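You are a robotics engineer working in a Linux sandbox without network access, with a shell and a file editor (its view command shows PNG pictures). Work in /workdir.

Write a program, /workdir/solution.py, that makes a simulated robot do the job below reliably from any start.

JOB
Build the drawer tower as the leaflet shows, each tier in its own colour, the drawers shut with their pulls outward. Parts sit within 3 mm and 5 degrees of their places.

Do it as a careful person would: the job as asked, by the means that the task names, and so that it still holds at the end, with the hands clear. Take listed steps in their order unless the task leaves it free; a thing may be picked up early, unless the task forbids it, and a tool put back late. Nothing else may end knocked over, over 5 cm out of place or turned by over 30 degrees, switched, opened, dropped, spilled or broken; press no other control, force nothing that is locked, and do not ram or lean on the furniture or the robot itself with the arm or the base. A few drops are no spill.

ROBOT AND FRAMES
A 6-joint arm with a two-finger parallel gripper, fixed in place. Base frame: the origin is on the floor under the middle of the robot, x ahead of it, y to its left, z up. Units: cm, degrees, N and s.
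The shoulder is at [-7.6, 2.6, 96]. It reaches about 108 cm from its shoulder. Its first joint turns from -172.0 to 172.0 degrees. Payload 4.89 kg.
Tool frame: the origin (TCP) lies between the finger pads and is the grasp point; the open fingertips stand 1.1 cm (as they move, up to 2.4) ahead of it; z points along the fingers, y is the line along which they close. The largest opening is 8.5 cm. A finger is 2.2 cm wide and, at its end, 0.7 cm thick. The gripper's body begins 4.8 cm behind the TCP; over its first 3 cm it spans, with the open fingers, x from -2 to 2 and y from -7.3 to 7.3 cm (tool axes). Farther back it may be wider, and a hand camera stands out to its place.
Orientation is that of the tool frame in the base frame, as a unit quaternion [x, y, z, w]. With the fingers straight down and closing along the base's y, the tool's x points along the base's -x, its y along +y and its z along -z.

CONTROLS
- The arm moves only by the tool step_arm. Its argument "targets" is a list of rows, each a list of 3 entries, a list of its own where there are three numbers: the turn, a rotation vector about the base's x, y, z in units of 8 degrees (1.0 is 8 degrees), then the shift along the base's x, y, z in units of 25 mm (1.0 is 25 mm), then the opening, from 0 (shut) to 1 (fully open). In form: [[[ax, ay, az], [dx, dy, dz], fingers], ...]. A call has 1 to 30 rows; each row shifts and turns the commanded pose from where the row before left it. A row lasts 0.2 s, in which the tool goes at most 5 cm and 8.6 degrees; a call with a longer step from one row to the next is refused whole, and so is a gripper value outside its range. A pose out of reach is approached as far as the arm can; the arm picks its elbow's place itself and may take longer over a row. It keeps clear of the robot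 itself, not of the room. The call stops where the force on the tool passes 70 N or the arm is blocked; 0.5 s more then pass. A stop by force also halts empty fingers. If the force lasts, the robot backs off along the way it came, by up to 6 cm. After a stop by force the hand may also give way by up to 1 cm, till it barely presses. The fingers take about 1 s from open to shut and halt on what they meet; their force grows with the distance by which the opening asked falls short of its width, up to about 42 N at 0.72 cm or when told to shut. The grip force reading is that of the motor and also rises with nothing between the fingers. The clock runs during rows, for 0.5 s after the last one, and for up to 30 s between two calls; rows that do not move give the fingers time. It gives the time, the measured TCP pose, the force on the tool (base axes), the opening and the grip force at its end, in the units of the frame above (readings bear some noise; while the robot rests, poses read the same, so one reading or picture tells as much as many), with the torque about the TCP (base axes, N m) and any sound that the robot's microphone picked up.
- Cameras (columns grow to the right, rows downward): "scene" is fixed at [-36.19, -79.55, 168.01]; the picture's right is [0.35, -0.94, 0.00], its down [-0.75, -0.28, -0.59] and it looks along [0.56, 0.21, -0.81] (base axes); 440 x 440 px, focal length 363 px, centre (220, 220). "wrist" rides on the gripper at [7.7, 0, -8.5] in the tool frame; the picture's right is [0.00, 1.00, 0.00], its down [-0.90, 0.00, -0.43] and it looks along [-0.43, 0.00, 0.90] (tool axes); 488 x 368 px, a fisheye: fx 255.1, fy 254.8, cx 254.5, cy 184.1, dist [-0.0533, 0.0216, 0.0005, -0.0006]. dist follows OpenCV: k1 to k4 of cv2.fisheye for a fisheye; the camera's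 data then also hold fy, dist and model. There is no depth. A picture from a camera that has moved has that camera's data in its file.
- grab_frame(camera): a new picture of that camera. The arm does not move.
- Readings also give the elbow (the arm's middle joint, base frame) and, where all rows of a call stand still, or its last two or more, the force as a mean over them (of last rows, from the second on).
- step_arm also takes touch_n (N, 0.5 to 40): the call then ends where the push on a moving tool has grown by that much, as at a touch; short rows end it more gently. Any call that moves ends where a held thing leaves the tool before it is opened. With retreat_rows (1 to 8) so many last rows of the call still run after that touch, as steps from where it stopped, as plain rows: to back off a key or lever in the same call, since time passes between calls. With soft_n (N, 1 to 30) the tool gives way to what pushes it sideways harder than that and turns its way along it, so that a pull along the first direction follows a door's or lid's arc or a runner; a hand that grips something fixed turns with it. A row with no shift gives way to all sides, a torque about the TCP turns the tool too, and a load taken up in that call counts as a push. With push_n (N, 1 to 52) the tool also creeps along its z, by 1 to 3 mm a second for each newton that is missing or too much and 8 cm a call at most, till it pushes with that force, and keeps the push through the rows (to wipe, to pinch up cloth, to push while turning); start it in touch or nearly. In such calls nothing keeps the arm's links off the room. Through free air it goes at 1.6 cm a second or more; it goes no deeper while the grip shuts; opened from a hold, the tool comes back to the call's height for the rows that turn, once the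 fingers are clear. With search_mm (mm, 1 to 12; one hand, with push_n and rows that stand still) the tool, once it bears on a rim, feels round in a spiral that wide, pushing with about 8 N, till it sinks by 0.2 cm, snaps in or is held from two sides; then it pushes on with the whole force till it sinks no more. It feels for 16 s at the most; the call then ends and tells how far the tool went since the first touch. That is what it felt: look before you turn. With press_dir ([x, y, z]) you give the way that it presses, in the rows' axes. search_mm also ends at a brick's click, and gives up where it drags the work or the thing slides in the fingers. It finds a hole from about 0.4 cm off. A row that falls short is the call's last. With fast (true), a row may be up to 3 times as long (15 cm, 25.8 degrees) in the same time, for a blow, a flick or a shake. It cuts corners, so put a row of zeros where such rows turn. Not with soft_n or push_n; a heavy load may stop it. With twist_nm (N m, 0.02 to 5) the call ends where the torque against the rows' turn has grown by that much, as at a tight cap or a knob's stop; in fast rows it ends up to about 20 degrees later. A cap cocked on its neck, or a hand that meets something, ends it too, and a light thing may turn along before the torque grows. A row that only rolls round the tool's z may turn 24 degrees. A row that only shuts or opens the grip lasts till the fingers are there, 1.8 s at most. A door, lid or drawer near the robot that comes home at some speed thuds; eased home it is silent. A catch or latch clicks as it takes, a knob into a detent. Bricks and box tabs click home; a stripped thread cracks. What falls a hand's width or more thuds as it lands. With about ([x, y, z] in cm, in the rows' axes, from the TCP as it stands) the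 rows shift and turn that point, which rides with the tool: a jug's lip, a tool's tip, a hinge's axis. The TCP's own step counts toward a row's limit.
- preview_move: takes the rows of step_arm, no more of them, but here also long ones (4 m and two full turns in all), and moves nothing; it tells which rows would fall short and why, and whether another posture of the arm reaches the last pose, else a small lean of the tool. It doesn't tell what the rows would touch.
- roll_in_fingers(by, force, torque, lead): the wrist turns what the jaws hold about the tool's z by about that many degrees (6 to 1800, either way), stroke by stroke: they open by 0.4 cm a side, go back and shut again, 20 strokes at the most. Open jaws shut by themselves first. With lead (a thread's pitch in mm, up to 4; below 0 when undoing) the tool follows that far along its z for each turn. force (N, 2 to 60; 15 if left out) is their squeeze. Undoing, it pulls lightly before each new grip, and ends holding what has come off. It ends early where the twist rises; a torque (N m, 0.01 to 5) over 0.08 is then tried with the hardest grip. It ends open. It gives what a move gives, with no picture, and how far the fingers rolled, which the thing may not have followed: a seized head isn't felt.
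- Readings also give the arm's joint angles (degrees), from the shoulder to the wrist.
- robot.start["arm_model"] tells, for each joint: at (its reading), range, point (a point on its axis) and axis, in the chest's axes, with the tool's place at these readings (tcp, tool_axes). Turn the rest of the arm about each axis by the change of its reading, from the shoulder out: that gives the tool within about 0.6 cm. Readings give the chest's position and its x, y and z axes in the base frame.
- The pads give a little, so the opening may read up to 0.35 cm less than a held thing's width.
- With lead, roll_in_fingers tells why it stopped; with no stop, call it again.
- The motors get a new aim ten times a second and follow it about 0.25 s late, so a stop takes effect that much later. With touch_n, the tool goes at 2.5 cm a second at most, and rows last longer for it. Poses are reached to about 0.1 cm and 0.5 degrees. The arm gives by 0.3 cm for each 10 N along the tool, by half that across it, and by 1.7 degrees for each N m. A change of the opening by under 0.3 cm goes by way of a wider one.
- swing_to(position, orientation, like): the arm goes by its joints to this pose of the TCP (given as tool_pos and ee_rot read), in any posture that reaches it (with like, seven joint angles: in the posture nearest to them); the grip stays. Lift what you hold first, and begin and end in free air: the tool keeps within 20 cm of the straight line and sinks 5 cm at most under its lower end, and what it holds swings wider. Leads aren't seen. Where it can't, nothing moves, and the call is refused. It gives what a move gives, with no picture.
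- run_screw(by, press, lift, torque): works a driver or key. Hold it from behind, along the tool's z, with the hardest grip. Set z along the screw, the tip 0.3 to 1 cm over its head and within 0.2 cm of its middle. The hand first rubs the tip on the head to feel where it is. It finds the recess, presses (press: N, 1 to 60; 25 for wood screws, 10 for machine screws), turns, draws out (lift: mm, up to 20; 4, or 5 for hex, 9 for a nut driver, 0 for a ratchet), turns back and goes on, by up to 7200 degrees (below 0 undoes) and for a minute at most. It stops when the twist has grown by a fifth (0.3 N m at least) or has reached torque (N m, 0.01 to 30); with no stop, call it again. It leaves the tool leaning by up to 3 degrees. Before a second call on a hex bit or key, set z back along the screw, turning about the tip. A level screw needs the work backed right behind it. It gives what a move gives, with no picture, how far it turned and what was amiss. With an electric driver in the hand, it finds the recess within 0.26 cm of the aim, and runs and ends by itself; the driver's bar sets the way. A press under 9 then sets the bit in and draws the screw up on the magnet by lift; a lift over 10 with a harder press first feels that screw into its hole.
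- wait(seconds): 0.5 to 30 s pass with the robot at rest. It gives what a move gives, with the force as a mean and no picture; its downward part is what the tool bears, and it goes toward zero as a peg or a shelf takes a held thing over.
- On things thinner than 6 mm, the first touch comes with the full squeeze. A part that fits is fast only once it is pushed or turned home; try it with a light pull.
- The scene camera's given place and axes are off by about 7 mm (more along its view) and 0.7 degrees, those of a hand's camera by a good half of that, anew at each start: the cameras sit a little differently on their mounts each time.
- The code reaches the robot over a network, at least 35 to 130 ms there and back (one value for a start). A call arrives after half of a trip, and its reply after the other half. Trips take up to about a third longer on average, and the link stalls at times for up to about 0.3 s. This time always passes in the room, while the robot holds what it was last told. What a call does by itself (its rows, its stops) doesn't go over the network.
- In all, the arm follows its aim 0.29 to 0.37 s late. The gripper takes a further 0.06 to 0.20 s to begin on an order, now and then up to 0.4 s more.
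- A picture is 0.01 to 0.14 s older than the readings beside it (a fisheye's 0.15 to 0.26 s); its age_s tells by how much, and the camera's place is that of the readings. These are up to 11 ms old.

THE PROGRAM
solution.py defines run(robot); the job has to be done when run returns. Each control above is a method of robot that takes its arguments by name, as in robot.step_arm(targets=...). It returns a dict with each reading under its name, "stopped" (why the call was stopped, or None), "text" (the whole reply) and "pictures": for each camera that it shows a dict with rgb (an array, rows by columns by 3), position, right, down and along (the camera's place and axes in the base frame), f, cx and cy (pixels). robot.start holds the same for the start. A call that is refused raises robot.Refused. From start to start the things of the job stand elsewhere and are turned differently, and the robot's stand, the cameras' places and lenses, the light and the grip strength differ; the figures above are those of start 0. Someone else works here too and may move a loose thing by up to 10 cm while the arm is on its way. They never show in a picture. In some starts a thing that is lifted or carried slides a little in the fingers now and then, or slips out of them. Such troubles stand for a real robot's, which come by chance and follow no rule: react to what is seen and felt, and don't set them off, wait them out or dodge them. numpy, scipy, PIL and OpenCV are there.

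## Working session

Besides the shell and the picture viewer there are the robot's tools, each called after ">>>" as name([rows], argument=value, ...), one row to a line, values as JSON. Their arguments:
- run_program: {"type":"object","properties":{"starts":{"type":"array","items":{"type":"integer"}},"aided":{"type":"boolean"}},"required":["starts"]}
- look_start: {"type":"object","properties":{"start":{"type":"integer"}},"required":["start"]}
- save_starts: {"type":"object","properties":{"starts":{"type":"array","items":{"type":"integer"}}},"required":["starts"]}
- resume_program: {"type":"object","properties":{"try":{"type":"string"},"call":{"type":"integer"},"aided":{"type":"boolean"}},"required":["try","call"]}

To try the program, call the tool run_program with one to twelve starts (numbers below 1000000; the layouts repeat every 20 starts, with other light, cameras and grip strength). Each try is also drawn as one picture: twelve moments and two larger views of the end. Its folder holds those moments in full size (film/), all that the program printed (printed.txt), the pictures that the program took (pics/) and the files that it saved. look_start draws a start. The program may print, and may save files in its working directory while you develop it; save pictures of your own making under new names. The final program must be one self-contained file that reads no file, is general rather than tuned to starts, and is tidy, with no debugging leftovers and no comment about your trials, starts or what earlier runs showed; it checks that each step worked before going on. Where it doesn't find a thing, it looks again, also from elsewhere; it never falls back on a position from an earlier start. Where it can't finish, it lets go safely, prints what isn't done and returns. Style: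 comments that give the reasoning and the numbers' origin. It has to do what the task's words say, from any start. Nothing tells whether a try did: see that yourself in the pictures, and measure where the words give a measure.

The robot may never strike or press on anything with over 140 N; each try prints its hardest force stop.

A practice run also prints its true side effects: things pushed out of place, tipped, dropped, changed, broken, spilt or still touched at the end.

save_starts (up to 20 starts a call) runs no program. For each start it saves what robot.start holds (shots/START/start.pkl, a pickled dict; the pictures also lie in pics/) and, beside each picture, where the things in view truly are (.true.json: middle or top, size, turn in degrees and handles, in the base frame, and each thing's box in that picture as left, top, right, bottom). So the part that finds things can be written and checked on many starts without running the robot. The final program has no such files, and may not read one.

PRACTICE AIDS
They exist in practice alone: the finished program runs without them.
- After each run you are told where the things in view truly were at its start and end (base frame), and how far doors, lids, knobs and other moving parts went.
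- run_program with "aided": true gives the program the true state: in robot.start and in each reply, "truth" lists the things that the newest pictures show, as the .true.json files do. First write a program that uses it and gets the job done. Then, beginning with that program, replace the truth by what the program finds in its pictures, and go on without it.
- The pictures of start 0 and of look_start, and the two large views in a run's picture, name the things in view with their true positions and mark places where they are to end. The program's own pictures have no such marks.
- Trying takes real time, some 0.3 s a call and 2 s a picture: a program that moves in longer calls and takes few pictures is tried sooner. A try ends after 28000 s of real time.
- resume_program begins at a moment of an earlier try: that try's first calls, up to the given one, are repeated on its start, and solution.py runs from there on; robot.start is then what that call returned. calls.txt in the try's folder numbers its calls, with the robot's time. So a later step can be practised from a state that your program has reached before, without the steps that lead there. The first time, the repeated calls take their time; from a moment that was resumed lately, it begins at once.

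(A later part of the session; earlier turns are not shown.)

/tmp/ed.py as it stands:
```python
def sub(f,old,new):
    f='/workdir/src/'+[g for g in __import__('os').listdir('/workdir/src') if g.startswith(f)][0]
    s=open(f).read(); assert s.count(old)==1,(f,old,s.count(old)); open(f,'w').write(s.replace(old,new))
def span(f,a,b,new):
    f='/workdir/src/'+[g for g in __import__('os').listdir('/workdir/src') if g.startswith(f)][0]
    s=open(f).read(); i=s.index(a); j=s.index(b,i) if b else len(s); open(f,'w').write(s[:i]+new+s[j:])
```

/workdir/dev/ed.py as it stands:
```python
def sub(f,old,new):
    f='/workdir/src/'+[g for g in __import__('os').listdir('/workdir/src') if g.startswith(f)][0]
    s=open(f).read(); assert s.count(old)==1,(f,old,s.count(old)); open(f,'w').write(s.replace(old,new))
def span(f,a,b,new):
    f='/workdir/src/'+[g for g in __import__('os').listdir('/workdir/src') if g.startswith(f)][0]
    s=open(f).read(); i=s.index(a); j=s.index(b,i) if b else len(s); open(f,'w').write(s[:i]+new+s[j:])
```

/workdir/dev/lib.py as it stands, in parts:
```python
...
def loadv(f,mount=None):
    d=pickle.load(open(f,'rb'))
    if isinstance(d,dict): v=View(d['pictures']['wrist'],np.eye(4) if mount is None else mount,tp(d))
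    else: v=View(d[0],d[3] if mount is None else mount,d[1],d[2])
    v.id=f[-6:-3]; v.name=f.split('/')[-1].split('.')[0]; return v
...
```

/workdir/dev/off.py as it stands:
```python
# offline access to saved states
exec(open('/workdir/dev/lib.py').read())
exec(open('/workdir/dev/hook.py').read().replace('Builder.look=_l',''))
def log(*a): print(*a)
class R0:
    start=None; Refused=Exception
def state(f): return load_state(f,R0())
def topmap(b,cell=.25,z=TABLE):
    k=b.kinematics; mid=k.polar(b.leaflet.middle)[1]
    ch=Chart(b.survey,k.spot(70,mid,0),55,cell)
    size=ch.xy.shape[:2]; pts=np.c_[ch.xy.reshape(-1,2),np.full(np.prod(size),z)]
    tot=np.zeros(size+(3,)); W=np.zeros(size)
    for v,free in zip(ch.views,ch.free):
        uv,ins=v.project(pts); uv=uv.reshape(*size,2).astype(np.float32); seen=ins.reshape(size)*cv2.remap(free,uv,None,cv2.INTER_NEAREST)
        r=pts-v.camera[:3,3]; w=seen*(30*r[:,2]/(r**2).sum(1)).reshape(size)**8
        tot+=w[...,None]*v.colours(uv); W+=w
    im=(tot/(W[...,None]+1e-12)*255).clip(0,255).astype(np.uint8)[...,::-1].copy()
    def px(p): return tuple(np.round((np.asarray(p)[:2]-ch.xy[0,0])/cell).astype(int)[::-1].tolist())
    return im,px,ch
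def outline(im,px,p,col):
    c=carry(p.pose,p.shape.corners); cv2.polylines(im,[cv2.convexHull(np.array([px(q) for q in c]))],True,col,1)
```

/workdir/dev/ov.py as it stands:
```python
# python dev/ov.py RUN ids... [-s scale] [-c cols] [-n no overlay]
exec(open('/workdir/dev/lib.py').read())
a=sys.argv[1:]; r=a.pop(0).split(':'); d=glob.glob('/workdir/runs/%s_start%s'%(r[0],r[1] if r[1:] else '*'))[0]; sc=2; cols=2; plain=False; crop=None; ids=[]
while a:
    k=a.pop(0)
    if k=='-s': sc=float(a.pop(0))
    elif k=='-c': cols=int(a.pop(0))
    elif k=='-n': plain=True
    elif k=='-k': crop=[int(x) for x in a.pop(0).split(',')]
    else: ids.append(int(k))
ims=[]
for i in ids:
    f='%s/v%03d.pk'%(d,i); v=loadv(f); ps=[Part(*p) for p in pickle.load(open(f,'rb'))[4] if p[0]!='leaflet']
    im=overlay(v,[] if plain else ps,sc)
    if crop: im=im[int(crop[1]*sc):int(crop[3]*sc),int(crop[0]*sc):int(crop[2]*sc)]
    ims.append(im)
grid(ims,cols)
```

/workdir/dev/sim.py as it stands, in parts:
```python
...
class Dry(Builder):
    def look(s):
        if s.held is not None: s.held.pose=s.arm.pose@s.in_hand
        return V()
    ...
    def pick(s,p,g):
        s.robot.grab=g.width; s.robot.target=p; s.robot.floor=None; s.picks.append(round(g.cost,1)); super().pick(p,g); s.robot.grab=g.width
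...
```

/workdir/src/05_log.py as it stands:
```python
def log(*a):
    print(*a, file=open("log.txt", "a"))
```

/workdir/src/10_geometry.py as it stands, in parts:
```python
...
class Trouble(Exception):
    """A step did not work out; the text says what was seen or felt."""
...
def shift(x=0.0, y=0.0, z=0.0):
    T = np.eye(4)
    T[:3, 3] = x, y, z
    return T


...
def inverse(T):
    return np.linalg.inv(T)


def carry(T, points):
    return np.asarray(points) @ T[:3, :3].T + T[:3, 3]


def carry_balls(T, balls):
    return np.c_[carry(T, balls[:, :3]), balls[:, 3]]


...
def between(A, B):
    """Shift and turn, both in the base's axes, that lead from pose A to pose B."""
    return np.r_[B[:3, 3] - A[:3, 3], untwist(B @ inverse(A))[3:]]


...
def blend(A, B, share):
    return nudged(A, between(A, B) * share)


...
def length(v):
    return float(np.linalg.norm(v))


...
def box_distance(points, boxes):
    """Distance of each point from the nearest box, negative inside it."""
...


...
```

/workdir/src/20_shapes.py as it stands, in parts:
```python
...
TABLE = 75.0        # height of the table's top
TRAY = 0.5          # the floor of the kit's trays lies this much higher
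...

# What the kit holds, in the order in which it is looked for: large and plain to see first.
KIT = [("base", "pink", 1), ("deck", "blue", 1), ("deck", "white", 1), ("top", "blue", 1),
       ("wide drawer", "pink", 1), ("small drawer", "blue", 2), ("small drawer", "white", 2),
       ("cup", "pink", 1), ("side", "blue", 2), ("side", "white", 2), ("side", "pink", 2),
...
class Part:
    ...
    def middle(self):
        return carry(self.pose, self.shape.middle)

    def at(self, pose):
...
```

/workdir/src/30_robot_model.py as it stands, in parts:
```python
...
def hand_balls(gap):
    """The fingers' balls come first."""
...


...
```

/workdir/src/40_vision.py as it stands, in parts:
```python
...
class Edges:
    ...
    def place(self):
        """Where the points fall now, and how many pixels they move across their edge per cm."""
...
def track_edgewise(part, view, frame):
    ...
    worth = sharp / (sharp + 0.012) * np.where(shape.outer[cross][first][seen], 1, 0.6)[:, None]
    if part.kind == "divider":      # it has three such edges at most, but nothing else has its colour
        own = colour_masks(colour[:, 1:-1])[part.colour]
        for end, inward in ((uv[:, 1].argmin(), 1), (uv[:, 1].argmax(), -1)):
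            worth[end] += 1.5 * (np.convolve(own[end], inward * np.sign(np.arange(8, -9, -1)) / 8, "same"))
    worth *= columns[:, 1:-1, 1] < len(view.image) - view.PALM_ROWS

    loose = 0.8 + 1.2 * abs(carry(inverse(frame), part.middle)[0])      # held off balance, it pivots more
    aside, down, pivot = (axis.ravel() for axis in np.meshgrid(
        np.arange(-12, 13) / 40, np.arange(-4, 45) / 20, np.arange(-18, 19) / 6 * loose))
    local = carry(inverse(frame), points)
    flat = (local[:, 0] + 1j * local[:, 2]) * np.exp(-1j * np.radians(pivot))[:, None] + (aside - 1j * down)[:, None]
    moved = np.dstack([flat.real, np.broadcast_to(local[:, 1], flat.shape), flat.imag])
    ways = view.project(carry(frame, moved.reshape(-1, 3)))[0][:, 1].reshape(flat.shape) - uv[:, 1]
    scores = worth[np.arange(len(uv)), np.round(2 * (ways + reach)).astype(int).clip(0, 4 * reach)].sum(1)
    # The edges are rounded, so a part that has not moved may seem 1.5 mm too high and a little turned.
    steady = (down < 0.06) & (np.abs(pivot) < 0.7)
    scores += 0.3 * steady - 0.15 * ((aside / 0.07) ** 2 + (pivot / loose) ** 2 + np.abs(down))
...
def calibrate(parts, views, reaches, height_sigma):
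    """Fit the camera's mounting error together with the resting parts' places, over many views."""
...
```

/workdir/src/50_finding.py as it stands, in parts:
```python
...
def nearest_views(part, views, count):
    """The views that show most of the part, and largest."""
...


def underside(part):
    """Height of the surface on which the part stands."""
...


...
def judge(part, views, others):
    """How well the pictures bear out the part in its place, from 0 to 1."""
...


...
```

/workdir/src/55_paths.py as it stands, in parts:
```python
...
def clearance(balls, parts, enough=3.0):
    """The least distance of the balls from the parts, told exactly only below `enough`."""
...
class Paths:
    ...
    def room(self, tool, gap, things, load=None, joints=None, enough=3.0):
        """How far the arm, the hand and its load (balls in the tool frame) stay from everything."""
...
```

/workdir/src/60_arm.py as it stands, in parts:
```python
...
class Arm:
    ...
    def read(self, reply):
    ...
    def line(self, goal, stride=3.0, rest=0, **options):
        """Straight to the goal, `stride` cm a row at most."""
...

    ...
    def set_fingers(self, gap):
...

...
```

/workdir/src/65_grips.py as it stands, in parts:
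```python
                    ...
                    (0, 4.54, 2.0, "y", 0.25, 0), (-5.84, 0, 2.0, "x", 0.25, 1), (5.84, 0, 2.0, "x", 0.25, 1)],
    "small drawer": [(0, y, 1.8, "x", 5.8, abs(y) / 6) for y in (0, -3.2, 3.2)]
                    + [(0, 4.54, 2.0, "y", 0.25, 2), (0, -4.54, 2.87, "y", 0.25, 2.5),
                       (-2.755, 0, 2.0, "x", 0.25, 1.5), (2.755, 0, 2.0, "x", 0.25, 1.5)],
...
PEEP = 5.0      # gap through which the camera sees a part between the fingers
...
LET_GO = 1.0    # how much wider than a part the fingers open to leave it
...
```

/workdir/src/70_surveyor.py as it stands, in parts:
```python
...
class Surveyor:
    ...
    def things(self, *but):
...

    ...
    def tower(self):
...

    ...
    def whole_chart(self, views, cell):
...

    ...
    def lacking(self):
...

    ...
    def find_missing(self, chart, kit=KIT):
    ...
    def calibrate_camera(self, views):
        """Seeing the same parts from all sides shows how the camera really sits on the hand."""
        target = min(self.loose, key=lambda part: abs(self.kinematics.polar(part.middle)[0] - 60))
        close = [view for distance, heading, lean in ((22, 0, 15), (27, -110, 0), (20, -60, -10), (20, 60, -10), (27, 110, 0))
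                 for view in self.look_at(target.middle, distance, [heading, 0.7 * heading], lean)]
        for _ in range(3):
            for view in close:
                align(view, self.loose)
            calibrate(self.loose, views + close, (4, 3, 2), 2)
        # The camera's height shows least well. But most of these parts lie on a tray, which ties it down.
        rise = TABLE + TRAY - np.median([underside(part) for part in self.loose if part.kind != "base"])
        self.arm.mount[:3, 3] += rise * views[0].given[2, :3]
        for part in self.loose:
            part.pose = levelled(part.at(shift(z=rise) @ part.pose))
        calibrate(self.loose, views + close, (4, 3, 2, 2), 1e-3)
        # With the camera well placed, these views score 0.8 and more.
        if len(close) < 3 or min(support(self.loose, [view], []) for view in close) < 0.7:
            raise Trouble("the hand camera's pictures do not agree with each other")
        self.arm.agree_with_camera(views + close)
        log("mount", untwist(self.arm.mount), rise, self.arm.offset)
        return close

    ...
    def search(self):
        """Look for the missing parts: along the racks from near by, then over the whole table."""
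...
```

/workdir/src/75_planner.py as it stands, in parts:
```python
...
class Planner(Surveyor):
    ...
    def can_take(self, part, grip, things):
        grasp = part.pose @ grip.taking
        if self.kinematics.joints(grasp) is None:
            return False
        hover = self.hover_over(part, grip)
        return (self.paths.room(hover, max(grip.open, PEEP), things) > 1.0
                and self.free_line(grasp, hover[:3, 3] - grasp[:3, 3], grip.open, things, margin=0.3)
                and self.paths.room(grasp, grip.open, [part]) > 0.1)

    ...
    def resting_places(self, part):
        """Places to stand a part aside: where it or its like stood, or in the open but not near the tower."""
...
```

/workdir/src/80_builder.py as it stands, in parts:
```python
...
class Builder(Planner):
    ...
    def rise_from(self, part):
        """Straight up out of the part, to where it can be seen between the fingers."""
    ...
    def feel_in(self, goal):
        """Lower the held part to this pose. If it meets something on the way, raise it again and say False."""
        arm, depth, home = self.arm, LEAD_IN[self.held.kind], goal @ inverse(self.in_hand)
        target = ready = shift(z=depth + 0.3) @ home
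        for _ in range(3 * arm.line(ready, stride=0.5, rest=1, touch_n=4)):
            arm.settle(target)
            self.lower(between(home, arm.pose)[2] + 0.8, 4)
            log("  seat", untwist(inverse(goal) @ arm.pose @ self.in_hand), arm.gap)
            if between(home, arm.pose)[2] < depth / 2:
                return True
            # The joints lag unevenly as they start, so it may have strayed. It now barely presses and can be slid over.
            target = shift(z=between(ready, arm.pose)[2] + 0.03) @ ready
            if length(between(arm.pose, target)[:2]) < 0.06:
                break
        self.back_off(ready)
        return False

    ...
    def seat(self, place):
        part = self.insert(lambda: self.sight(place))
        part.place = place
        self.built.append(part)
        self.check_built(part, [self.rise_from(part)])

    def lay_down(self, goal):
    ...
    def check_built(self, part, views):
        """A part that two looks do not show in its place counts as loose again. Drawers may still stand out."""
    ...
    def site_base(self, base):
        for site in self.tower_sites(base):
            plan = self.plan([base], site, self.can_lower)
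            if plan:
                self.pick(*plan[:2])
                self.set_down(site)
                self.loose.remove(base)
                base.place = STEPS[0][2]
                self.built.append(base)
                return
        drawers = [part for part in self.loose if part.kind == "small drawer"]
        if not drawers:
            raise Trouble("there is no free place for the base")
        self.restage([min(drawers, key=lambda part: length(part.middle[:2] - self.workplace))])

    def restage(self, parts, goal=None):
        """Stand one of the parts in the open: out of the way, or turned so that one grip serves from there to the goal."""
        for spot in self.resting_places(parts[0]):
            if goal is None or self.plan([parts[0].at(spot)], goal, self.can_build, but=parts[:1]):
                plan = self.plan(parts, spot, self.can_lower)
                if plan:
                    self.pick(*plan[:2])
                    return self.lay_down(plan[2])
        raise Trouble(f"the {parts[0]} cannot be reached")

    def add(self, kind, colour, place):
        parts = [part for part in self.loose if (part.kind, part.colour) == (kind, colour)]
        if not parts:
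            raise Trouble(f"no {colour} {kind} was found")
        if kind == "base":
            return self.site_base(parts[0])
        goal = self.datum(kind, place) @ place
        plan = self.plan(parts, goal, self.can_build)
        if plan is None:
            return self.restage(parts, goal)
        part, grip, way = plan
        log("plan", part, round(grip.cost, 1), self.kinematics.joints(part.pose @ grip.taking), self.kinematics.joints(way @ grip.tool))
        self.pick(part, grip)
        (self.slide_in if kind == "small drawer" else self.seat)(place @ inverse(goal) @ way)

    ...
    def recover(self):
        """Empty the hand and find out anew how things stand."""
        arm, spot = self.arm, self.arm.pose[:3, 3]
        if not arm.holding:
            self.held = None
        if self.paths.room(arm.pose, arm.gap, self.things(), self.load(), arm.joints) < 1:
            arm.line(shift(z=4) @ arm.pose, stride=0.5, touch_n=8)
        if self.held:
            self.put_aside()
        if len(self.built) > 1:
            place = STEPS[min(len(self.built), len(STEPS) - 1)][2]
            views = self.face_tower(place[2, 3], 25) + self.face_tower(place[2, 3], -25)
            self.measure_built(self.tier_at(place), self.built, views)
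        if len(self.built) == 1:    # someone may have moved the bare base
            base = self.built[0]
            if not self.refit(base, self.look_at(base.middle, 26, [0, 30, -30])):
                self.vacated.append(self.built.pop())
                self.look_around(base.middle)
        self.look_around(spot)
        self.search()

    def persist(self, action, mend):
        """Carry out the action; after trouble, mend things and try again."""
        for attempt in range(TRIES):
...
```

View /workdir/v/a.png

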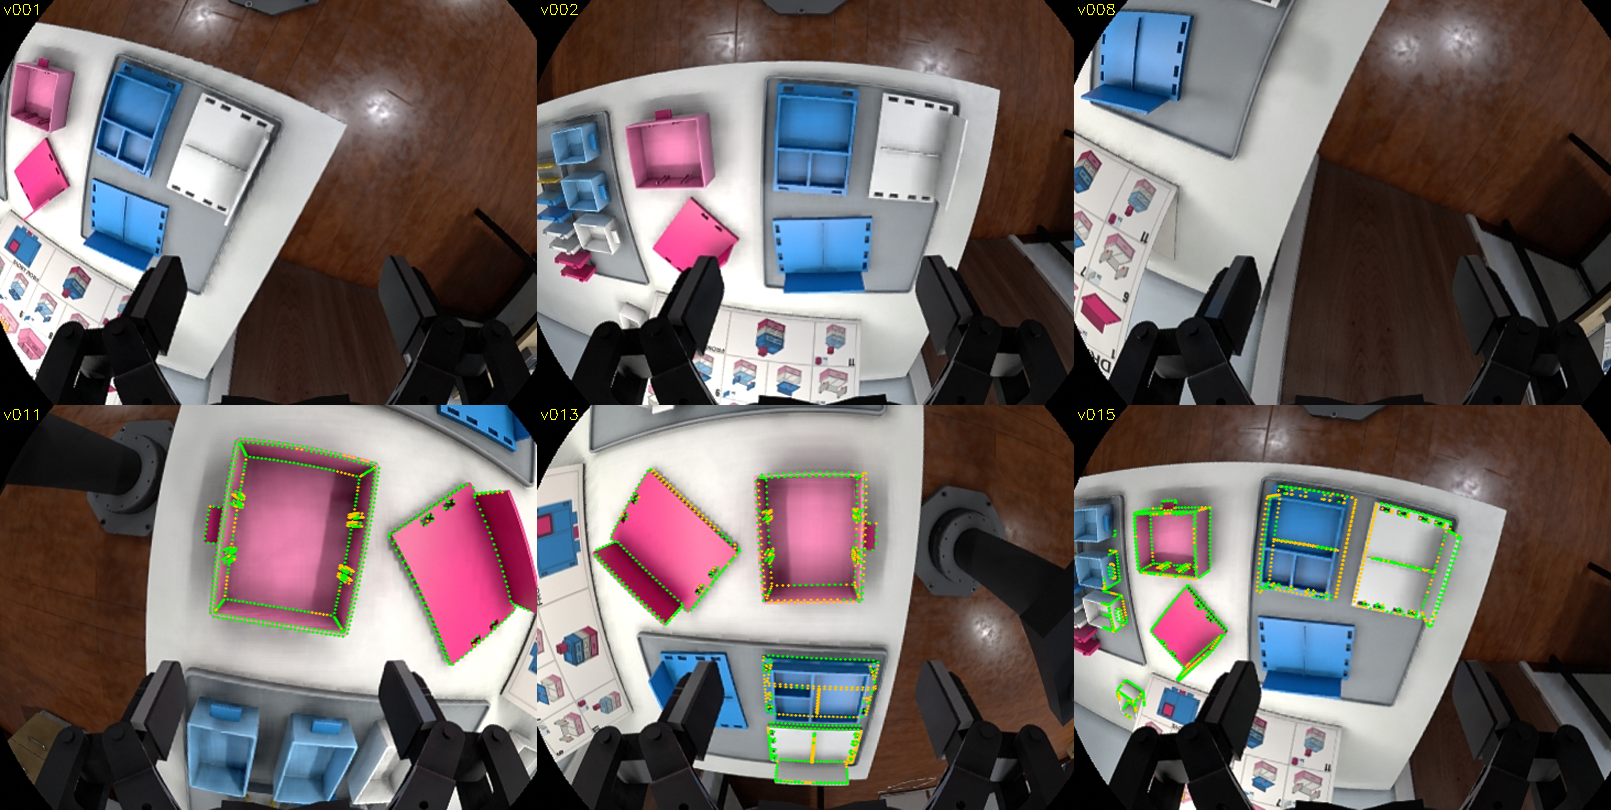

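```bash
cd /workdir && awk '/STEP 16 /,/STEP 17 /' runs/046_start1102/log.txt | grep -v -E "refit .* (cup|side)" | cut -c1-150 | head -50; grep -B3 -A7 LOST runs/046_start1101/log.txt runs/046_start1110/log.txt -h | cut -c1-150
```

```text
STEP 16 ('small drawer', 'blue') 931.0 call 579
plan blue small drawer 0.5 [ -69.33   39.97   90.82  130.79   90.   -151.73] [-64.82  42.    67.08 109.09  90.   -13.2 ]
  refit 99 blue small drawer 0.89 16.9 [ 0.03 -0.01  0.02  0.   -0.    0.12]
TROUBLE the fingers met something on their way down to the blue small drawer call 587 945.6
  track 100 blue deck 0.91 [-0.01 -0.02  0.09]
  refit 102 blue small drawer 0.91 20.6 [-0.    0.01 -0.02 -0.   -0.   -0.19]
around [ 42.39 -57.83  77.  ] 3 lacking []
search: lacking []
plan blue small drawer 0.5 [ -69.31   39.98   90.8   130.78   90.   -151.64] [-64.81  41.99  67.12 109.1   90.   -13.28]
  refit 105 blue small drawer 0.85 29.9 [-0.    0.    0.01  0.   -0.    0.16]
TROUBLE the fingers met something on their way down to the blue small drawer call 611 986.1
  track 106 blue deck 0.87 [-0.01  0.01 -0.05]
  refit 108 blue small drawer 0.92 33.4 [ 0.01  0.08  0.48  0.   -0.   -0.03]
around [ 42.13 -57.8   77.  ] 3 lacking []
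search: lacking []
plan blue small drawer 0.5 [ -69.27   39.48   90.8   130.28   90.   -151.74] [-64.8   42.    67.1  109.09  90.   -13.22]
  refit 111 blue small drawer 0.88 43.1 [ 0.   -0.05 -0.49  0.   -0.   -0.05]
TROUBLE the fingers met something on their way down to the blue small drawer call 635 1026.7
  track 112 blue deck 0.9 [0.01 0.01 0.02]
  refit 114 blue small drawer 0.93 46.8 [-0.02 -0.05 -0.   -0.   -0.    0.02]
around [ 42.36 -58.06  77.  ] 3 lacking []
search: lacking []
plan blue small drawer 0.5 [ -69.31   40.     90.77  130.76   90.   -151.75] [-64.81  42.01  67.07 109.08  90.   -13.26]
  refit 117 blue small drawer 0.87 56.2 [-0.01  0.04  0.01  0.   -0.    0.07]
TROUBLE the fingers met something on their way down to the blue small drawer call 654 1062.4
  track 118 blue deck 0.89 [ 0.01  0.   -0.02]
  refit 120 blue small drawer 0.92 61.1 [-0.    0.08  0.48  0.   -0.    0.07]
around [ 42.03 -57.88  77.  ] 3 lacking []
search: lacking []
plan blue small drawer 0.5 [ -69.28   39.46   90.84  130.3    90.   -151.86] [-64.82  42.01  67.07 109.08  90.   -13.25]
  refit 123 blue small drawer 0.81 63.2 [ 0.02 -0.07 -0.5   0.   -0.   -0.14]
TROUBLE the fingers met something on their way down to the blue small drawer call 673 1097.1
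  track 124 blue deck 0.9 [-0.02 -0.01  0.04]
  refit 126 blue small drawer 0.93 67.0 [-0.   -0.04 -0.   -0.   -0.    0.08]
around [ 42.   -57.96  77.  ] 3 lacking []
search: lacking []
plan blue small drawer 0.5 [ -69.31   40.     90.75  130.76   90.   -151.83] [-64.81  42.    67.1  109.09  90.   -13.27]
  refit 129 blue small drawer 0.87 76.4 [-0.01  0.01  0.01  0.   -0.   -0.04]
  gripped 5.81 30.7 [-0.11 -0.03  0.05] [ 0.07 -0.15  0.14 -0.31  0.18 -0.03]
  taken 130 blue small drawer [ 0.01  0.05  0.    0.18  0.03 -0.49]
  lifted 5.81 [-0.11 -0.16 -0.3 ] 1142.5
  held 131 blue small drawer 0.73 0.78 0.83  [ 0.    0.02  0.   -0.01 -0.23 -0.03]
  track 132 blue deck 0.86 [ 0.02 -0.02 -0.02]
  held 133 blue small drawer 0.73 0.86 0.91  [ 0.05 -0.01  0.03  0.13 -0.06  0.12]
  slid [-0.12 -9.31  0.29 -0.22 -0.09  0.33] [-0.3  0.3 -0.6] False
  slid [ 0.01 -8.18  0.26 -0.22 -0.09  0.33] [ 0.3 -0.4 -0.4] False
  slid [ 0.06 -3.8   0.21 -0.22 -0.09  0.33] [-1.4 -0.3 -0.8] False
  pushed  0.03 [-0.1  1.3  1.1]
  track 134 blue deck 0.9 [-0.01  0.05  0.05]
  check 134 blue small drawer 0.86 [ 0.02 -0.08 -0.   -0.01 -0.   -0.09] 
  taken 55 blue deck [ 0.03  0.06 -0.01 -0.01 -0.12  0.01]
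  lifted 0.39 [-0.19  0.01 -1.28] 514.5
  held 56 blue deck 0.87 0.87 0.92  [-0.01 -0.03  0.   -0.04  0.04  0.04]
  LOST [ 69.04 -40.2   92.94] 0.0 stopped in row 8: the held thing left the tool; the commanded pose is now the measured one
TROUBLE a part slipped out of the fingers call 302 518.2
  track 57 white deck 0.92 [ 0.04 -0.03 -0.11]
  refit 59 blue top 0.94 25.0 [-0.01  0.03  0.   -0.    0.   -0.08]
around [ 69.04 -40.2   77.  ] 3 lacking []
search: lacking []
plan blue deck 0.0 [-40.71  46.58  76.08 122.66  90.     7.65] [-70.75  42.18  67.12 109.3   90.    65.14]
  refit 62 blue deck 0.8 9.9 [ 0.04 -0.04 -0.04  0.   -0.   -0.06]
--
  refit 77 blue top 0.93 36.5 [ 0.03 -0.    0.01  0.   -0.    0.1 ]
  gripped 0.32 39.4 [-0.13 -0.14  0.99] [-0.07 -0.07 -0.01  0.2   0.44  0.39]
  taken 78 blue top [-0.06 -0.   -0.    0.04 -0.15 -0.06]
  LOST [ 46.62 -38.08  81.89] 0.0 None
TROUBLE a part slipped out of the fingers call 428 716.4
TROUBLE the arm stopped in row 1: the held thing left the tool; the commanded pose is now the measured one call 429 718.2
  track 79 blue deck 0.92 [ 0.03 -0.01 -0.21]
  refit 82 blue small drawer 0.96 19.5 [-0.03 -0.04 -0.   -0.   -0.    0.15]
around [ 46.62 -38.08  77.  ] 3 lacking []
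search: lacking []
plan blue top 0.0 [-57.03  27.54 113.87 141.41  90.   -98.93] [-72.53  35.58  71.67 107.25  90.   -25.86]
--
  refit 90 white small drawer 0.9 14.3 [ 0.16  0.05  0.01 -0.   -0.    0.17]
  gripped 5.81 42.5 [ 0.28  0.05 -0.2 ] [-0.02  0.02 -0.03 -0.09  0.17 -0.14]
  taken 91 white small drawer [-0.01  0.03  0.01  0.2  -0.16 -0.34]
  LOST [ 20.93 -79.18  82.48] 0.0 stopped in row 5: the held thing left the tool; the commanded pose is now the measured one
TROUBLE a part slipped out of the fingers call 479 801.1
  track 92 white deck 0.8 [0.03 0.06 0.25]
  refit 94 blue small drawer 0.93 15.0 [-0.16  0.14 -0.51  0.    0.    1.03]
  refit 96 white small drawer 0.92 10.6 [ 0.06 -0.05  0.    0.    0.   -0.07]
  refit 95 pink cup 0.87 0.0 [-0.05  0.02 -0.01 -0.    0.    0.43]
around [ 20.93 -79.18  77.  ] 3 lacking []
search: lacking []
--
  refit 120 blue small drawer 0.93 19.7 [ 0.27 -0.07  0.53 -0.    0.   -1.14]
  gripped 5.8 42.9 [0.02 0.11 0.57] [ 0.1  -0.04  0.02 -0.16 -0.2   0.09]
  taken 121 blue small drawer [ 0.01  0.01 -0.02  0.22 -0.09 -0.19]
  LOST [  9.82 -66.82  82.38] 0.01 stopped in row 5: the held thing left the tool; the commanded pose is now the measured one
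TROUBLE a part slipped out of the fingers call 643 1080.5
  track 122 blue deck 0.92 [ 0.01  0.03 -0.06]
  refit 126 pink cup 0.89 0.0 [ 0.05 -0.05  0.   -0.    0.   -0.76]
around [  9.82 -66.82  77.  ] 3 lacking []
search: lacking []
plan blue small drawer 0.5 [-97.84  37.48  94.61 132.09  90.    34.5 ] [-75.95  32.83  82.83 115.66  90.   -29.39]
  refit 127 blue small drawer 0.94 13.4 [ 0.03 -0.01  0.04 -0.    0.   -0.09]
--
  refit 92 white small drawer 0.87 7.6 [-0.01  0.19  0.54 -0.    0.   -0.15]
  gripped 5.77 22.9 [-0.05  0.05  0.21] [ 0.05  0.03  0.11 -0.16  0.01  0.  ]
  taken 93 white small drawer [-0.04 -0.02  0.01  0.09  0.17  0.02]
  LOST [ 60.78 -40.45  82.45] 0.0 stopped in row 5: the held thing left the tool; the commanded pose is now the measured one
TROUBLE a part slipped out of the fingers call 503 815.0
  track 94 white deck 0.87 [-0.01  0.02 -0.02]
  refit 96 blue small drawer 0.92 21.1 [0.27 0.08 0.5  0.   0.   0.03]
  refit 97 pink cup 0.94 0.0 [-0.   -0.02  0.   -0.   -0.    0.04]
around [ 60.78 -40.45  77.  ] 3 lacking []
search: lacking []
place 6246 -9.1 64.5 21 0 1.5
```

```bash
cd /workdir && python dev/ov.py 046:1102 99 102 103 129 -s 1.5 -c 2; sed -n 580,590p runs/046_start1102/calls.txt
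```

```text
580 932.7 s step_arm
581 939.8 s step_arm
582 939.9 s grab_frame
583 940.9 s step_arm
584 941.9 s step_arm
585 943.0 s step_arm
586 944.6 s step_arm
587 945.6 s step_arm
588 952.1 s step_arm
589 953.1 s step_arm
590 953.2 s grab_frame
```

View /workdir/v/a.png

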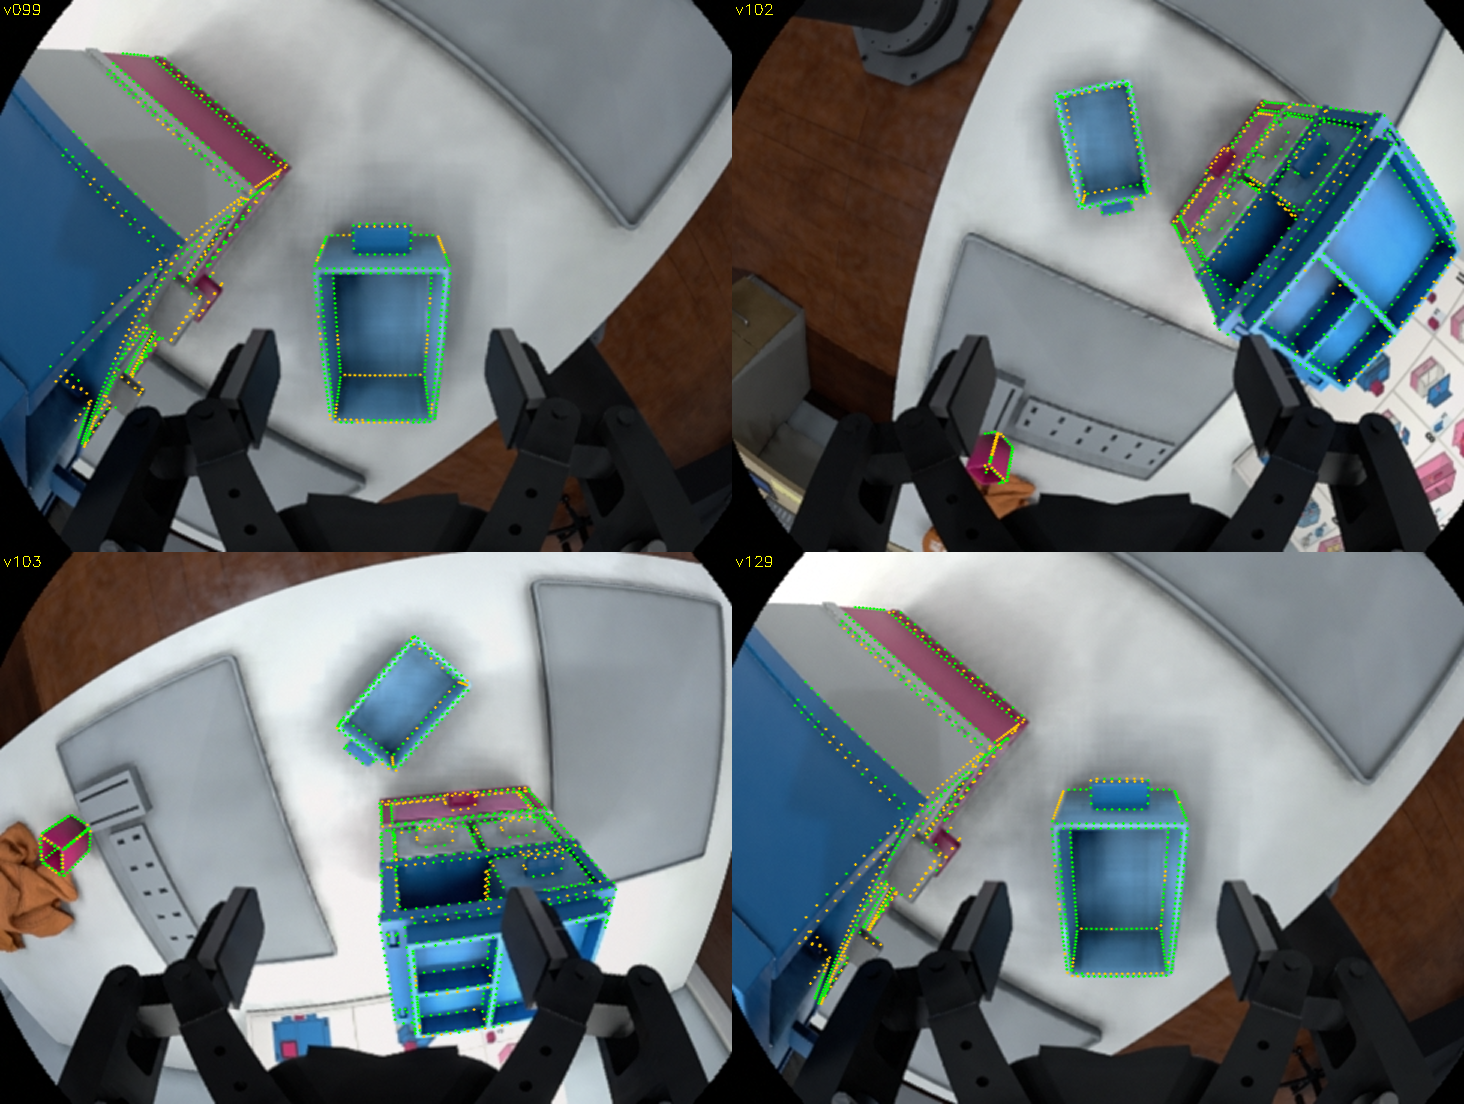

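```bash
cd /workdir && cat > /tmp/x.py <<'E'
exec(open('/workdir/dev/off.py').read())
for f in ('t160','t162','t164'):
  b=state('runs/046_start1102/%s.st'%f); a=b.arm
  print(f,a.pose[:3,3],a.gap,a.force)
  for dz in (-4,-5,-6,-7,-8):
    T=shift(z=dz)@a.pose; H=hand_balls(round(a.gap,1)); B=carry_balls(T,H); best=[]
    for p in b.things():
        d=box_distance(carry(inverse(p.pose),B[:,:3]),p.shape.boxes)-B[:,3]; i=d.argmin(); best.append((round(d[i],2),str(p),H[i].round(1).tolist()))
    print(dz,round(T[2,3],2),sorted(best)[:3])
E
python /tmp/x.py
```

```text
t160 [ 42.39 -57.83  85.89] 7.41 [-0.1  0.2  0.3]
-4 81.89 [(np.float64(1.1), 'white small drawer', [0.8, -6.3, -3.6, 0.5]), (np.float64(1.37), 'blue deck', [0.8, -6.3, -3.6, 0.5]), (np.float64(1.5), 'blue small drawer', [0.7, 4.1, 1.1, 0.4])]
-5 80.89 [(np.float64(0.39), 'white small drawer', [0.8, -6.3, -3.6, 0.5]), (np.float64(0.81), 'blue small drawer', [-0.7, 4.1, 1.1, 0.4]), (np.float64(1.49), 'blue deck', [0.6, -6.3, -5.5, 0.5])]
-6 79.89 [(np.float64(0.32), 'white small drawer', [0.8, -6.3, -3.6, 0.5]), (np.float64(0.67), 'blue small drawer', [-0.7, 4.1, 1.1, 0.4]), (np.float64(1.49), 'blue deck', [0.6, -6.2, -6.5, 0.5])]
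-7 78.89 [(np.float64(0.51), 'white small drawer', [0.6, -6.3, -4.5, 0.5]), (np.float64(0.67), 'blue small drawer', [-0.7, 4.1, 1.1, 0.4]), (np.float64(1.5), 'blue deck', [0.6, -6.2, -7.4, 0.5])]
-8 77.89 [(np.float64(0.52), 'white small drawer', [0.6, -6.3, -5.5, 0.5]), (np.float64(0.67), 'blue small drawer', [-0.7, 4.1, 1.1, 0.4]), (np.float64(1.3), 'white deck', [0.8, -6.3, -3.6, 0.5])]
t162 [ 42.36 -58.06  85.89] 7.39 [-0.3 -1.  -0.2]
-4 81.89 [(np.float64(1.02), 'white small drawer', [0.8, -6.3, -3.6, 0.5]), (np.float64(1.24), 'blue deck', [0.8, -6.3, -3.6, 0.5]), (np.float64(1.52), 'blue small drawer', [0.7, 4.1, 1.1, 0.4])]
-5 80.89 [(np.float64(0.26), 'white small drawer', [0.8, -6.3, -3.6, 0.5]), (np.float64(0.82), 'blue small drawer', [0.7, 4.1, 1.1, 0.4]), (np.float64(1.34), 'blue deck', [0.6, -6.3, -5.5, 0.5])]
-6 79.89 [(np.float64(0.18), 'white small drawer', [0.8, -6.3, -3.6, 0.5]), (np.float64(0.67), 'blue small drawer', [0.7, 4.1, 1.1, 0.4]), (np.float64(1.35), 'blue deck', [0.6, -6.2, -6.5, 0.5])]
-7 78.89 [(np.float64(0.37), 'white small drawer', [0.6, -6.3, -4.5, 0.5]), (np.float64(0.67), 'blue small drawer', [0.7, 4.1, 0.4, 0.4]), (np.float64(1.35), 'blue deck', [0.6, -6.2, -7.4, 0.5])]
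-8 77.89 [(np.float64(0.38), 'white small drawer', [0.6, -6.3, -5.5, 0.5]), (np.float64(0.67), 'blue small drawer', [0.7, 4.1, -1.1, 0.4]), (np.float64(1.16), 'white deck', [0.8, -6.3, -3.6, 0.5])]
t164 [ 42.   -57.96  85.85] 7.4 [-0.5 -0.2 -0.3]
-4 81.85 [(np.float64(1.14), 'white small drawer', [0.8, -6.3, -3.6, 0.5]), (np.float64(1.47), 'blue small drawer', [-0.7, -4.1, 1.1, 0.4]), (np.float64(1.53), 'blue deck', [0.8, -6.3, -3.6, 0.5])]
-5 80.85 [(np.float64(0.51), 'white small drawer', [0.8, -6.3, -3.6, 0.5]), (np.float64(0.77), 'blue small drawer', [-0.7, -4.1, 1.1, 0.4]), (np.float64(1.63), 'blue deck', [0.6, -6.3, -5.5, 0.5])]
-6 79.85 [(np.float64(0.48), 'white small drawer', [0.8, -6.3, -3.6, 0.5]), (np.float64(0.64), 'blue small drawer', [-0.7, -4.1, 1.1, 0.4]), (np.float64(1.64), 'blue deck', [0.6, -6.2, -6.5, 0.5])]
-7 78.85 [(np.float64(0.64), 'blue small drawer', [-0.7, -4.1, 1.1, 0.4]), (np.float64(0.66), 'white small drawer', [0.6, -6.3, -4.5, 0.5]), (np.float64(1.65), 'blue deck', [0.6, -6.2, -7.4, 0.5])]
-8 77.85 [(np.float64(0.64), 'blue small drawer', [-0.7, -4.1, 1.1, 0.4]), (np.float64(0.67), 'white small drawer', [0.6, -6.2, -6.5, 0.5]), (np.float64(1.45), 'white deck', [0.8, -6.3, -3.6, 0.5])]
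```

```bash
cd /workdir && python - <<'E'
import glob,re,collections
for d in sorted(glob.glob('runs/03[1-9]*')+glob.glob('runs/04[0-46]*')):
    try: L=open(d+'/log.txt').read().split('\n')
    except: continue
    out=[]; last=None
    for l in L:
        n=re.findall(r'-?\d+\.?\d*(?:e-?\d+)?',l[l.find('['):]) if '[' in l else []
        w=l.split()
        if not w: continue
        if w[0]=='gripped': last=None
        if w[0]=='held' and 'MOVED' in l and float(n[2])<-.25: out.append('%s%.1f'%(w[3][:2],-float(n[2])))
        if w[0]=='edgewise' and 'MOVED' in l and float(n[1])>.45 and last is None: out.append('%s%.1f'%(w[3][:2],float(n[1]))); last=1
        if w[0]=='LOST': out.append('LOST')
    if len(L)>150: print(d[5:],' '.join(out))
E
```

```text
031_start24 di0.6 si0.7
031_start25 
031_start38 
035_start1001 si0.8 si0.7 si0.8 sm1.1
035_start1010 
035_start1022 
035_start1036 
035_start1051 
042_start1003 
042_start1004 si0.8 si0.8 si0.8 si0.7
042_start1006 LOST sm0.5
042_start1007 
042_start1008 si0.5
042_start1009 si0.7
042_start1012 si0.6 wi0.4 si0.6
042_start1013 de0.7 sm0.4
042_start1017 
042_start1019 
042_start1022 
042_start1034 si0.7 si0.7
044_start1000 di0.6 sm0.4
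044_start1005 ba0.7 de0.6 sm0.4
044_start1011 
044_start1015 si0.7 si0.8
044_start1016 
044_start1018 
044_start1021 de0.4
044_start1023 
044_start1026 
044_start1030 si0.5 si0.8 si0.8 si0.7 si0.5
044_start1033 ba0.5 si0.6 de0.6
044_start1047 si0.8
046_start1100 de0.6 sm0.4
046_start1101 LOST si0.7 LOST LOST LOST
046_start1102 
046_start1103 
046_start1104 
046_start1105 
046_start1106 
046_start1107 
046_start1108 de0.3
046_start1109 si0.8 di1.2 si0.8
046_start1110 si0.7 LOST
046_start1111 de0.3
```

```bash
cd /workdir && python dev/ov.py 046:1109 58 60 62 63 67 89 -s 1.6 -c 3 -k 100,0,400,340 -n
```

```text
(no output)
```

View /workdir/v/a.png

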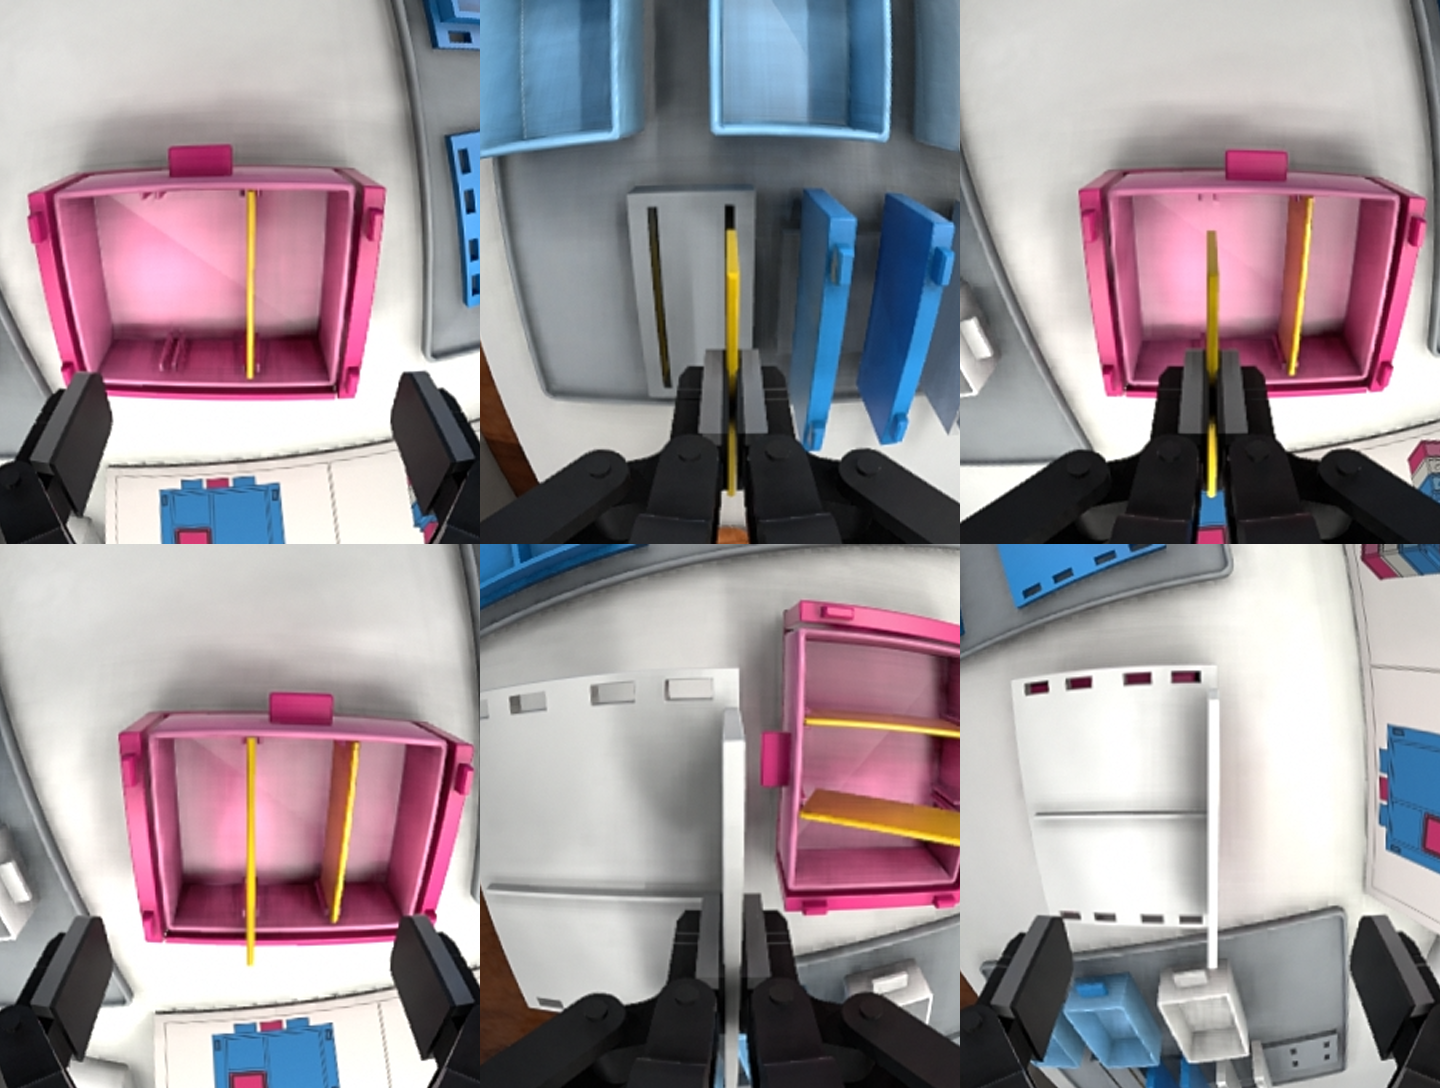

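```bash
cd /workdir && cat > /tmp/e3.py <<'E'
exec(open('/workdir/dev/ed.py').read())
sub('20','''# What the kit holds, in the order in which it is looked for: large and plain to see first.
KIT = [("base", "pink", 1), ("deck", "blue", 1), ("deck", "white", 1), ("top", "blue", 1),
''','''# What the kit holds, in the order in which it is looked for: large and hard to mistake first.
# A deck's few edges would also fit the top, but not the other way round.
KIT = [("base", "pink", 1), ("top", "blue", 1), ("deck", "blue", 1), ("deck", "white", 1),
''')
sub('70','''        # The camera's height shows least well. But most of these parts lie on a tray, which ties it down.
        rise = TABLE + TRAY - np.median([underside(part) for part in self.loose if part.kind != "base"])
''','''        # The camera's height shows least well. But each part lies on the table or a tray, which ties it down.
        rises = np.linspace(-0.5, 0.5, 101)
        heights = np.array([underside(part) - TABLE for part in self.loose]) + rises[:, None]
        misfit = np.minimum(np.abs(heights), np.abs(heights - TRAY)).clip(0, 0.15).sum(1)
        rise = rises[(misfit + 0.2 * np.abs(rises)).argmin()]
''')
sub('70','''        self.search()
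        self.surveyed =''','''        self.search()
        if self.lacking() and self.sweeps < 4:      # one part may have been taken for another, so begin anew once
            raise Trouble("no {1} {0} was found".format(*self.lacking()[0]))
        self.surveyed =''')
sub('75','''        return (self.paths.room(hover, max(grip.open, PEEP), things) > 1.0
''','''        # The fingers' links have corners that the balls leave out, and must not brush the tower.
        swept = [carry_balls(blend(grasp, hover, share), hand_balls(round(grip.open, 1))) for share in np.linspace(0, 1, 7)]
        return (self.paths.room(hover, max(grip.open, PEEP), things) > 1.0
                and (part in self.built or clearance(np.vstack(swept), self.built) > 1.0)
''')
sub('65','''    "small drawer": [(0, y, 1.8, "x", 5.8, abs(y) / 6) for y in (0, -3.2, 3.2)]
''','''    # The higher hold passes over a tray's rim.
    "small drawer": [(0, y, z, "x", 5.8, abs(y) / 6 + 2 * (z - 1.3)) for y in (0, -3.2, 3.2) for z in (1.3, 1.9)]
''')
span('80','    def restage(','    def add(','''    def restage(self, parts, goal=None):
        """Stand one of the parts in the open: out of the way, or turned so that one grip serves from there
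        to the goal. False if there is no way to."""
        for spot in self.resting_places(parts[0]):
            if goal is None or self.plan([parts[0].at(spot)], goal, self.can_build, but=parts[:1]):
                plan = self.plan(parts, spot, self.can_lower)
                if plan:
                    self.pick(*plan[:2])
                    self.lay_down(plan[2])
                    return True
        return False

''')
sub('80','''        drawers = [part for part in self.loose if part.kind == "small drawer"]
        if not drawers:
            raise Trouble("there is no free place for the base")
        self.restage([min(drawers, key=lambda part: length(part.middle[:2] - self.workplace))])
''','''        drawers = sorted((part for part in self.loose if part.kind == "small drawer"),
                         key=lambda part: length(part.middle[:2] - self.workplace))
        if not any(self.restage([drawer]) for drawer in drawers):
            raise Trouble("there is no free place for the base")
''')
sub('80','''        if plan is None:
            return self.restage(parts, goal)
''','''        # A grip that has failed twice is only tried again if there is no other way.
        if (plan is None or self.failed.count(plan[1]) >= 2) and self.restage(parts, goal):
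            return
        if plan is None:
            raise Trouble(f"the {parts[0]} cannot be reached")
''')
sub('80','''        if not arm.holding:
            self.held = None
''','''        if self.held and not arm.holding:
            self.held = None
            arm.set_fingers(self.grip.width + LET_GO)
''')
sub('80','between(home, arm.pose)[2] < depth / 2:','between(home, arm.pose)[2] < min(depth / 2, 1.2):')
sub('80','''        self.check_built(part, [self.rise_from(part)])
''','''        view = self.rise_from(part)
        if part.kind == "divider":      # seen edge-on, it would look the same if it stood up at one end
            self.arm.line(shift(*-2 * place[0, 3] * self.tower[:3, 0]) @ self.arm.aim, rest=2)
            view = self.look()
        self.check_built(part, [view])
''')
sub('40','''    aside, down, pivot = (axis.ravel() for axis in np.meshgrid(
        np.arange(-12, 13) / 40, np.arange(-4, 45) / 20, ''','''    farthest = 2.2 if part.kind == "side" else 1.2                      # beyond that it would have left the fingers
    aside, down, pivot = (axis.ravel() for axis in np.meshgrid(
        np.arange(-12, 13) / 40, np.arange(-0.2, farthest, 0.05), ''')
E
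python /tmp/e3.py && cat > /tmp/x.py <<'E'
# survey offline on saved views of 1109 and 1030
exec(open('/workdir/dev/off.py').read())
for run in sys.argv[1:]:
    b=state('runs/%s/s00.st'%run); b.arm.mount[:]=np.eye(4)
    vs=[loadv('runs/%s/v%03d.pk'%(run,i),b.arm.mount) for i in range(1,14)]
    views,close=vs[:8],vs[8:]; b.loose=[]
    for _ in range(2):
        if set(b.lacking()) & {e[:2] for e in KIT[:5]}:
            b.find_missing(b.whole_chart(views,.5),KIT[:5]); calibrate(b.loose,views,(6,5,4,3,2),2)
    print([(str(p),p.middle.round(1).tolist(),round(judge(p,nearest_views(p,views,4),b.things(p)),2)) for p in b.loose])
    it=iter(close); b.look_at=lambda *a: [next(it)]
    b.calibrate_camera(views); print([round(underside(p),2) for p in b.loose])
E
python /tmp/x.py 046_start1109 044_start1030 046_start1110
```

```text
[('pink base', [42.6, -61.7, 78.1], np.float64(0.97)), ('blue top', [44.5, -35.7, 76.6], np.float64(0.83)), ('blue deck', [57.0, -45.7, 78.3], np.float64(0.92)), ('white deck', [54.3, -26.7, 77.7], np.float64(0.74)), ('pink wide drawer', [30.5, -50.1, 77.3], np.float64(0.91))]
mount [-0.1  -0.22  0.75 -0.49  0.02  0.06] 0.020000000000000018 [-0.02 -0.05  0.  ]
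[np.float64(75.0), np.float64(75.5), np.float64(75.5), np.float64(75.0), np.float64(75.0)]
[('pink base', [64.7, -13.5, 78.7], np.float64(0.95)), ('blue top', [49.1, 9.0, 77.6], np.float64(0.94)), ('blue deck', [65.8, 23.2, 78.8], np.float64(0.83)), ('white deck', [48.3, 22.0, 79.2], np.float64(0.87))]
mount [-0.16  0.04  1.05  0.25 -0.    0.11] -0.28 [-0.05 -0.01  0.  ]
[np.float64(75.0), np.float64(75.5), np.float64(75.5), np.float64(75.5)]
[('pink base', [64.8, -13.8, 77.9], np.float64(0.93)), ('blue top', [49.3, 8.8, 76.7], np.float64(0.97)), ('blue deck', [65.6, 22.8, 78.2], np.float64(0.94)), ('white deck', [48.5, 21.7, 78.2], np.float64(0.96)), ('pink wide drawer', [66.4, 9.6, 77.6], np.float64(0.92))]
mount [-0.26  0.13  0.56  0.32 -0.16 -0.15] -0.06 [-0.03 -0.05  0.  ]
[np.float64(75.0), np.float64(75.5), np.float64(75.5), np.float64(75.5), np.float64(75.5)]
```

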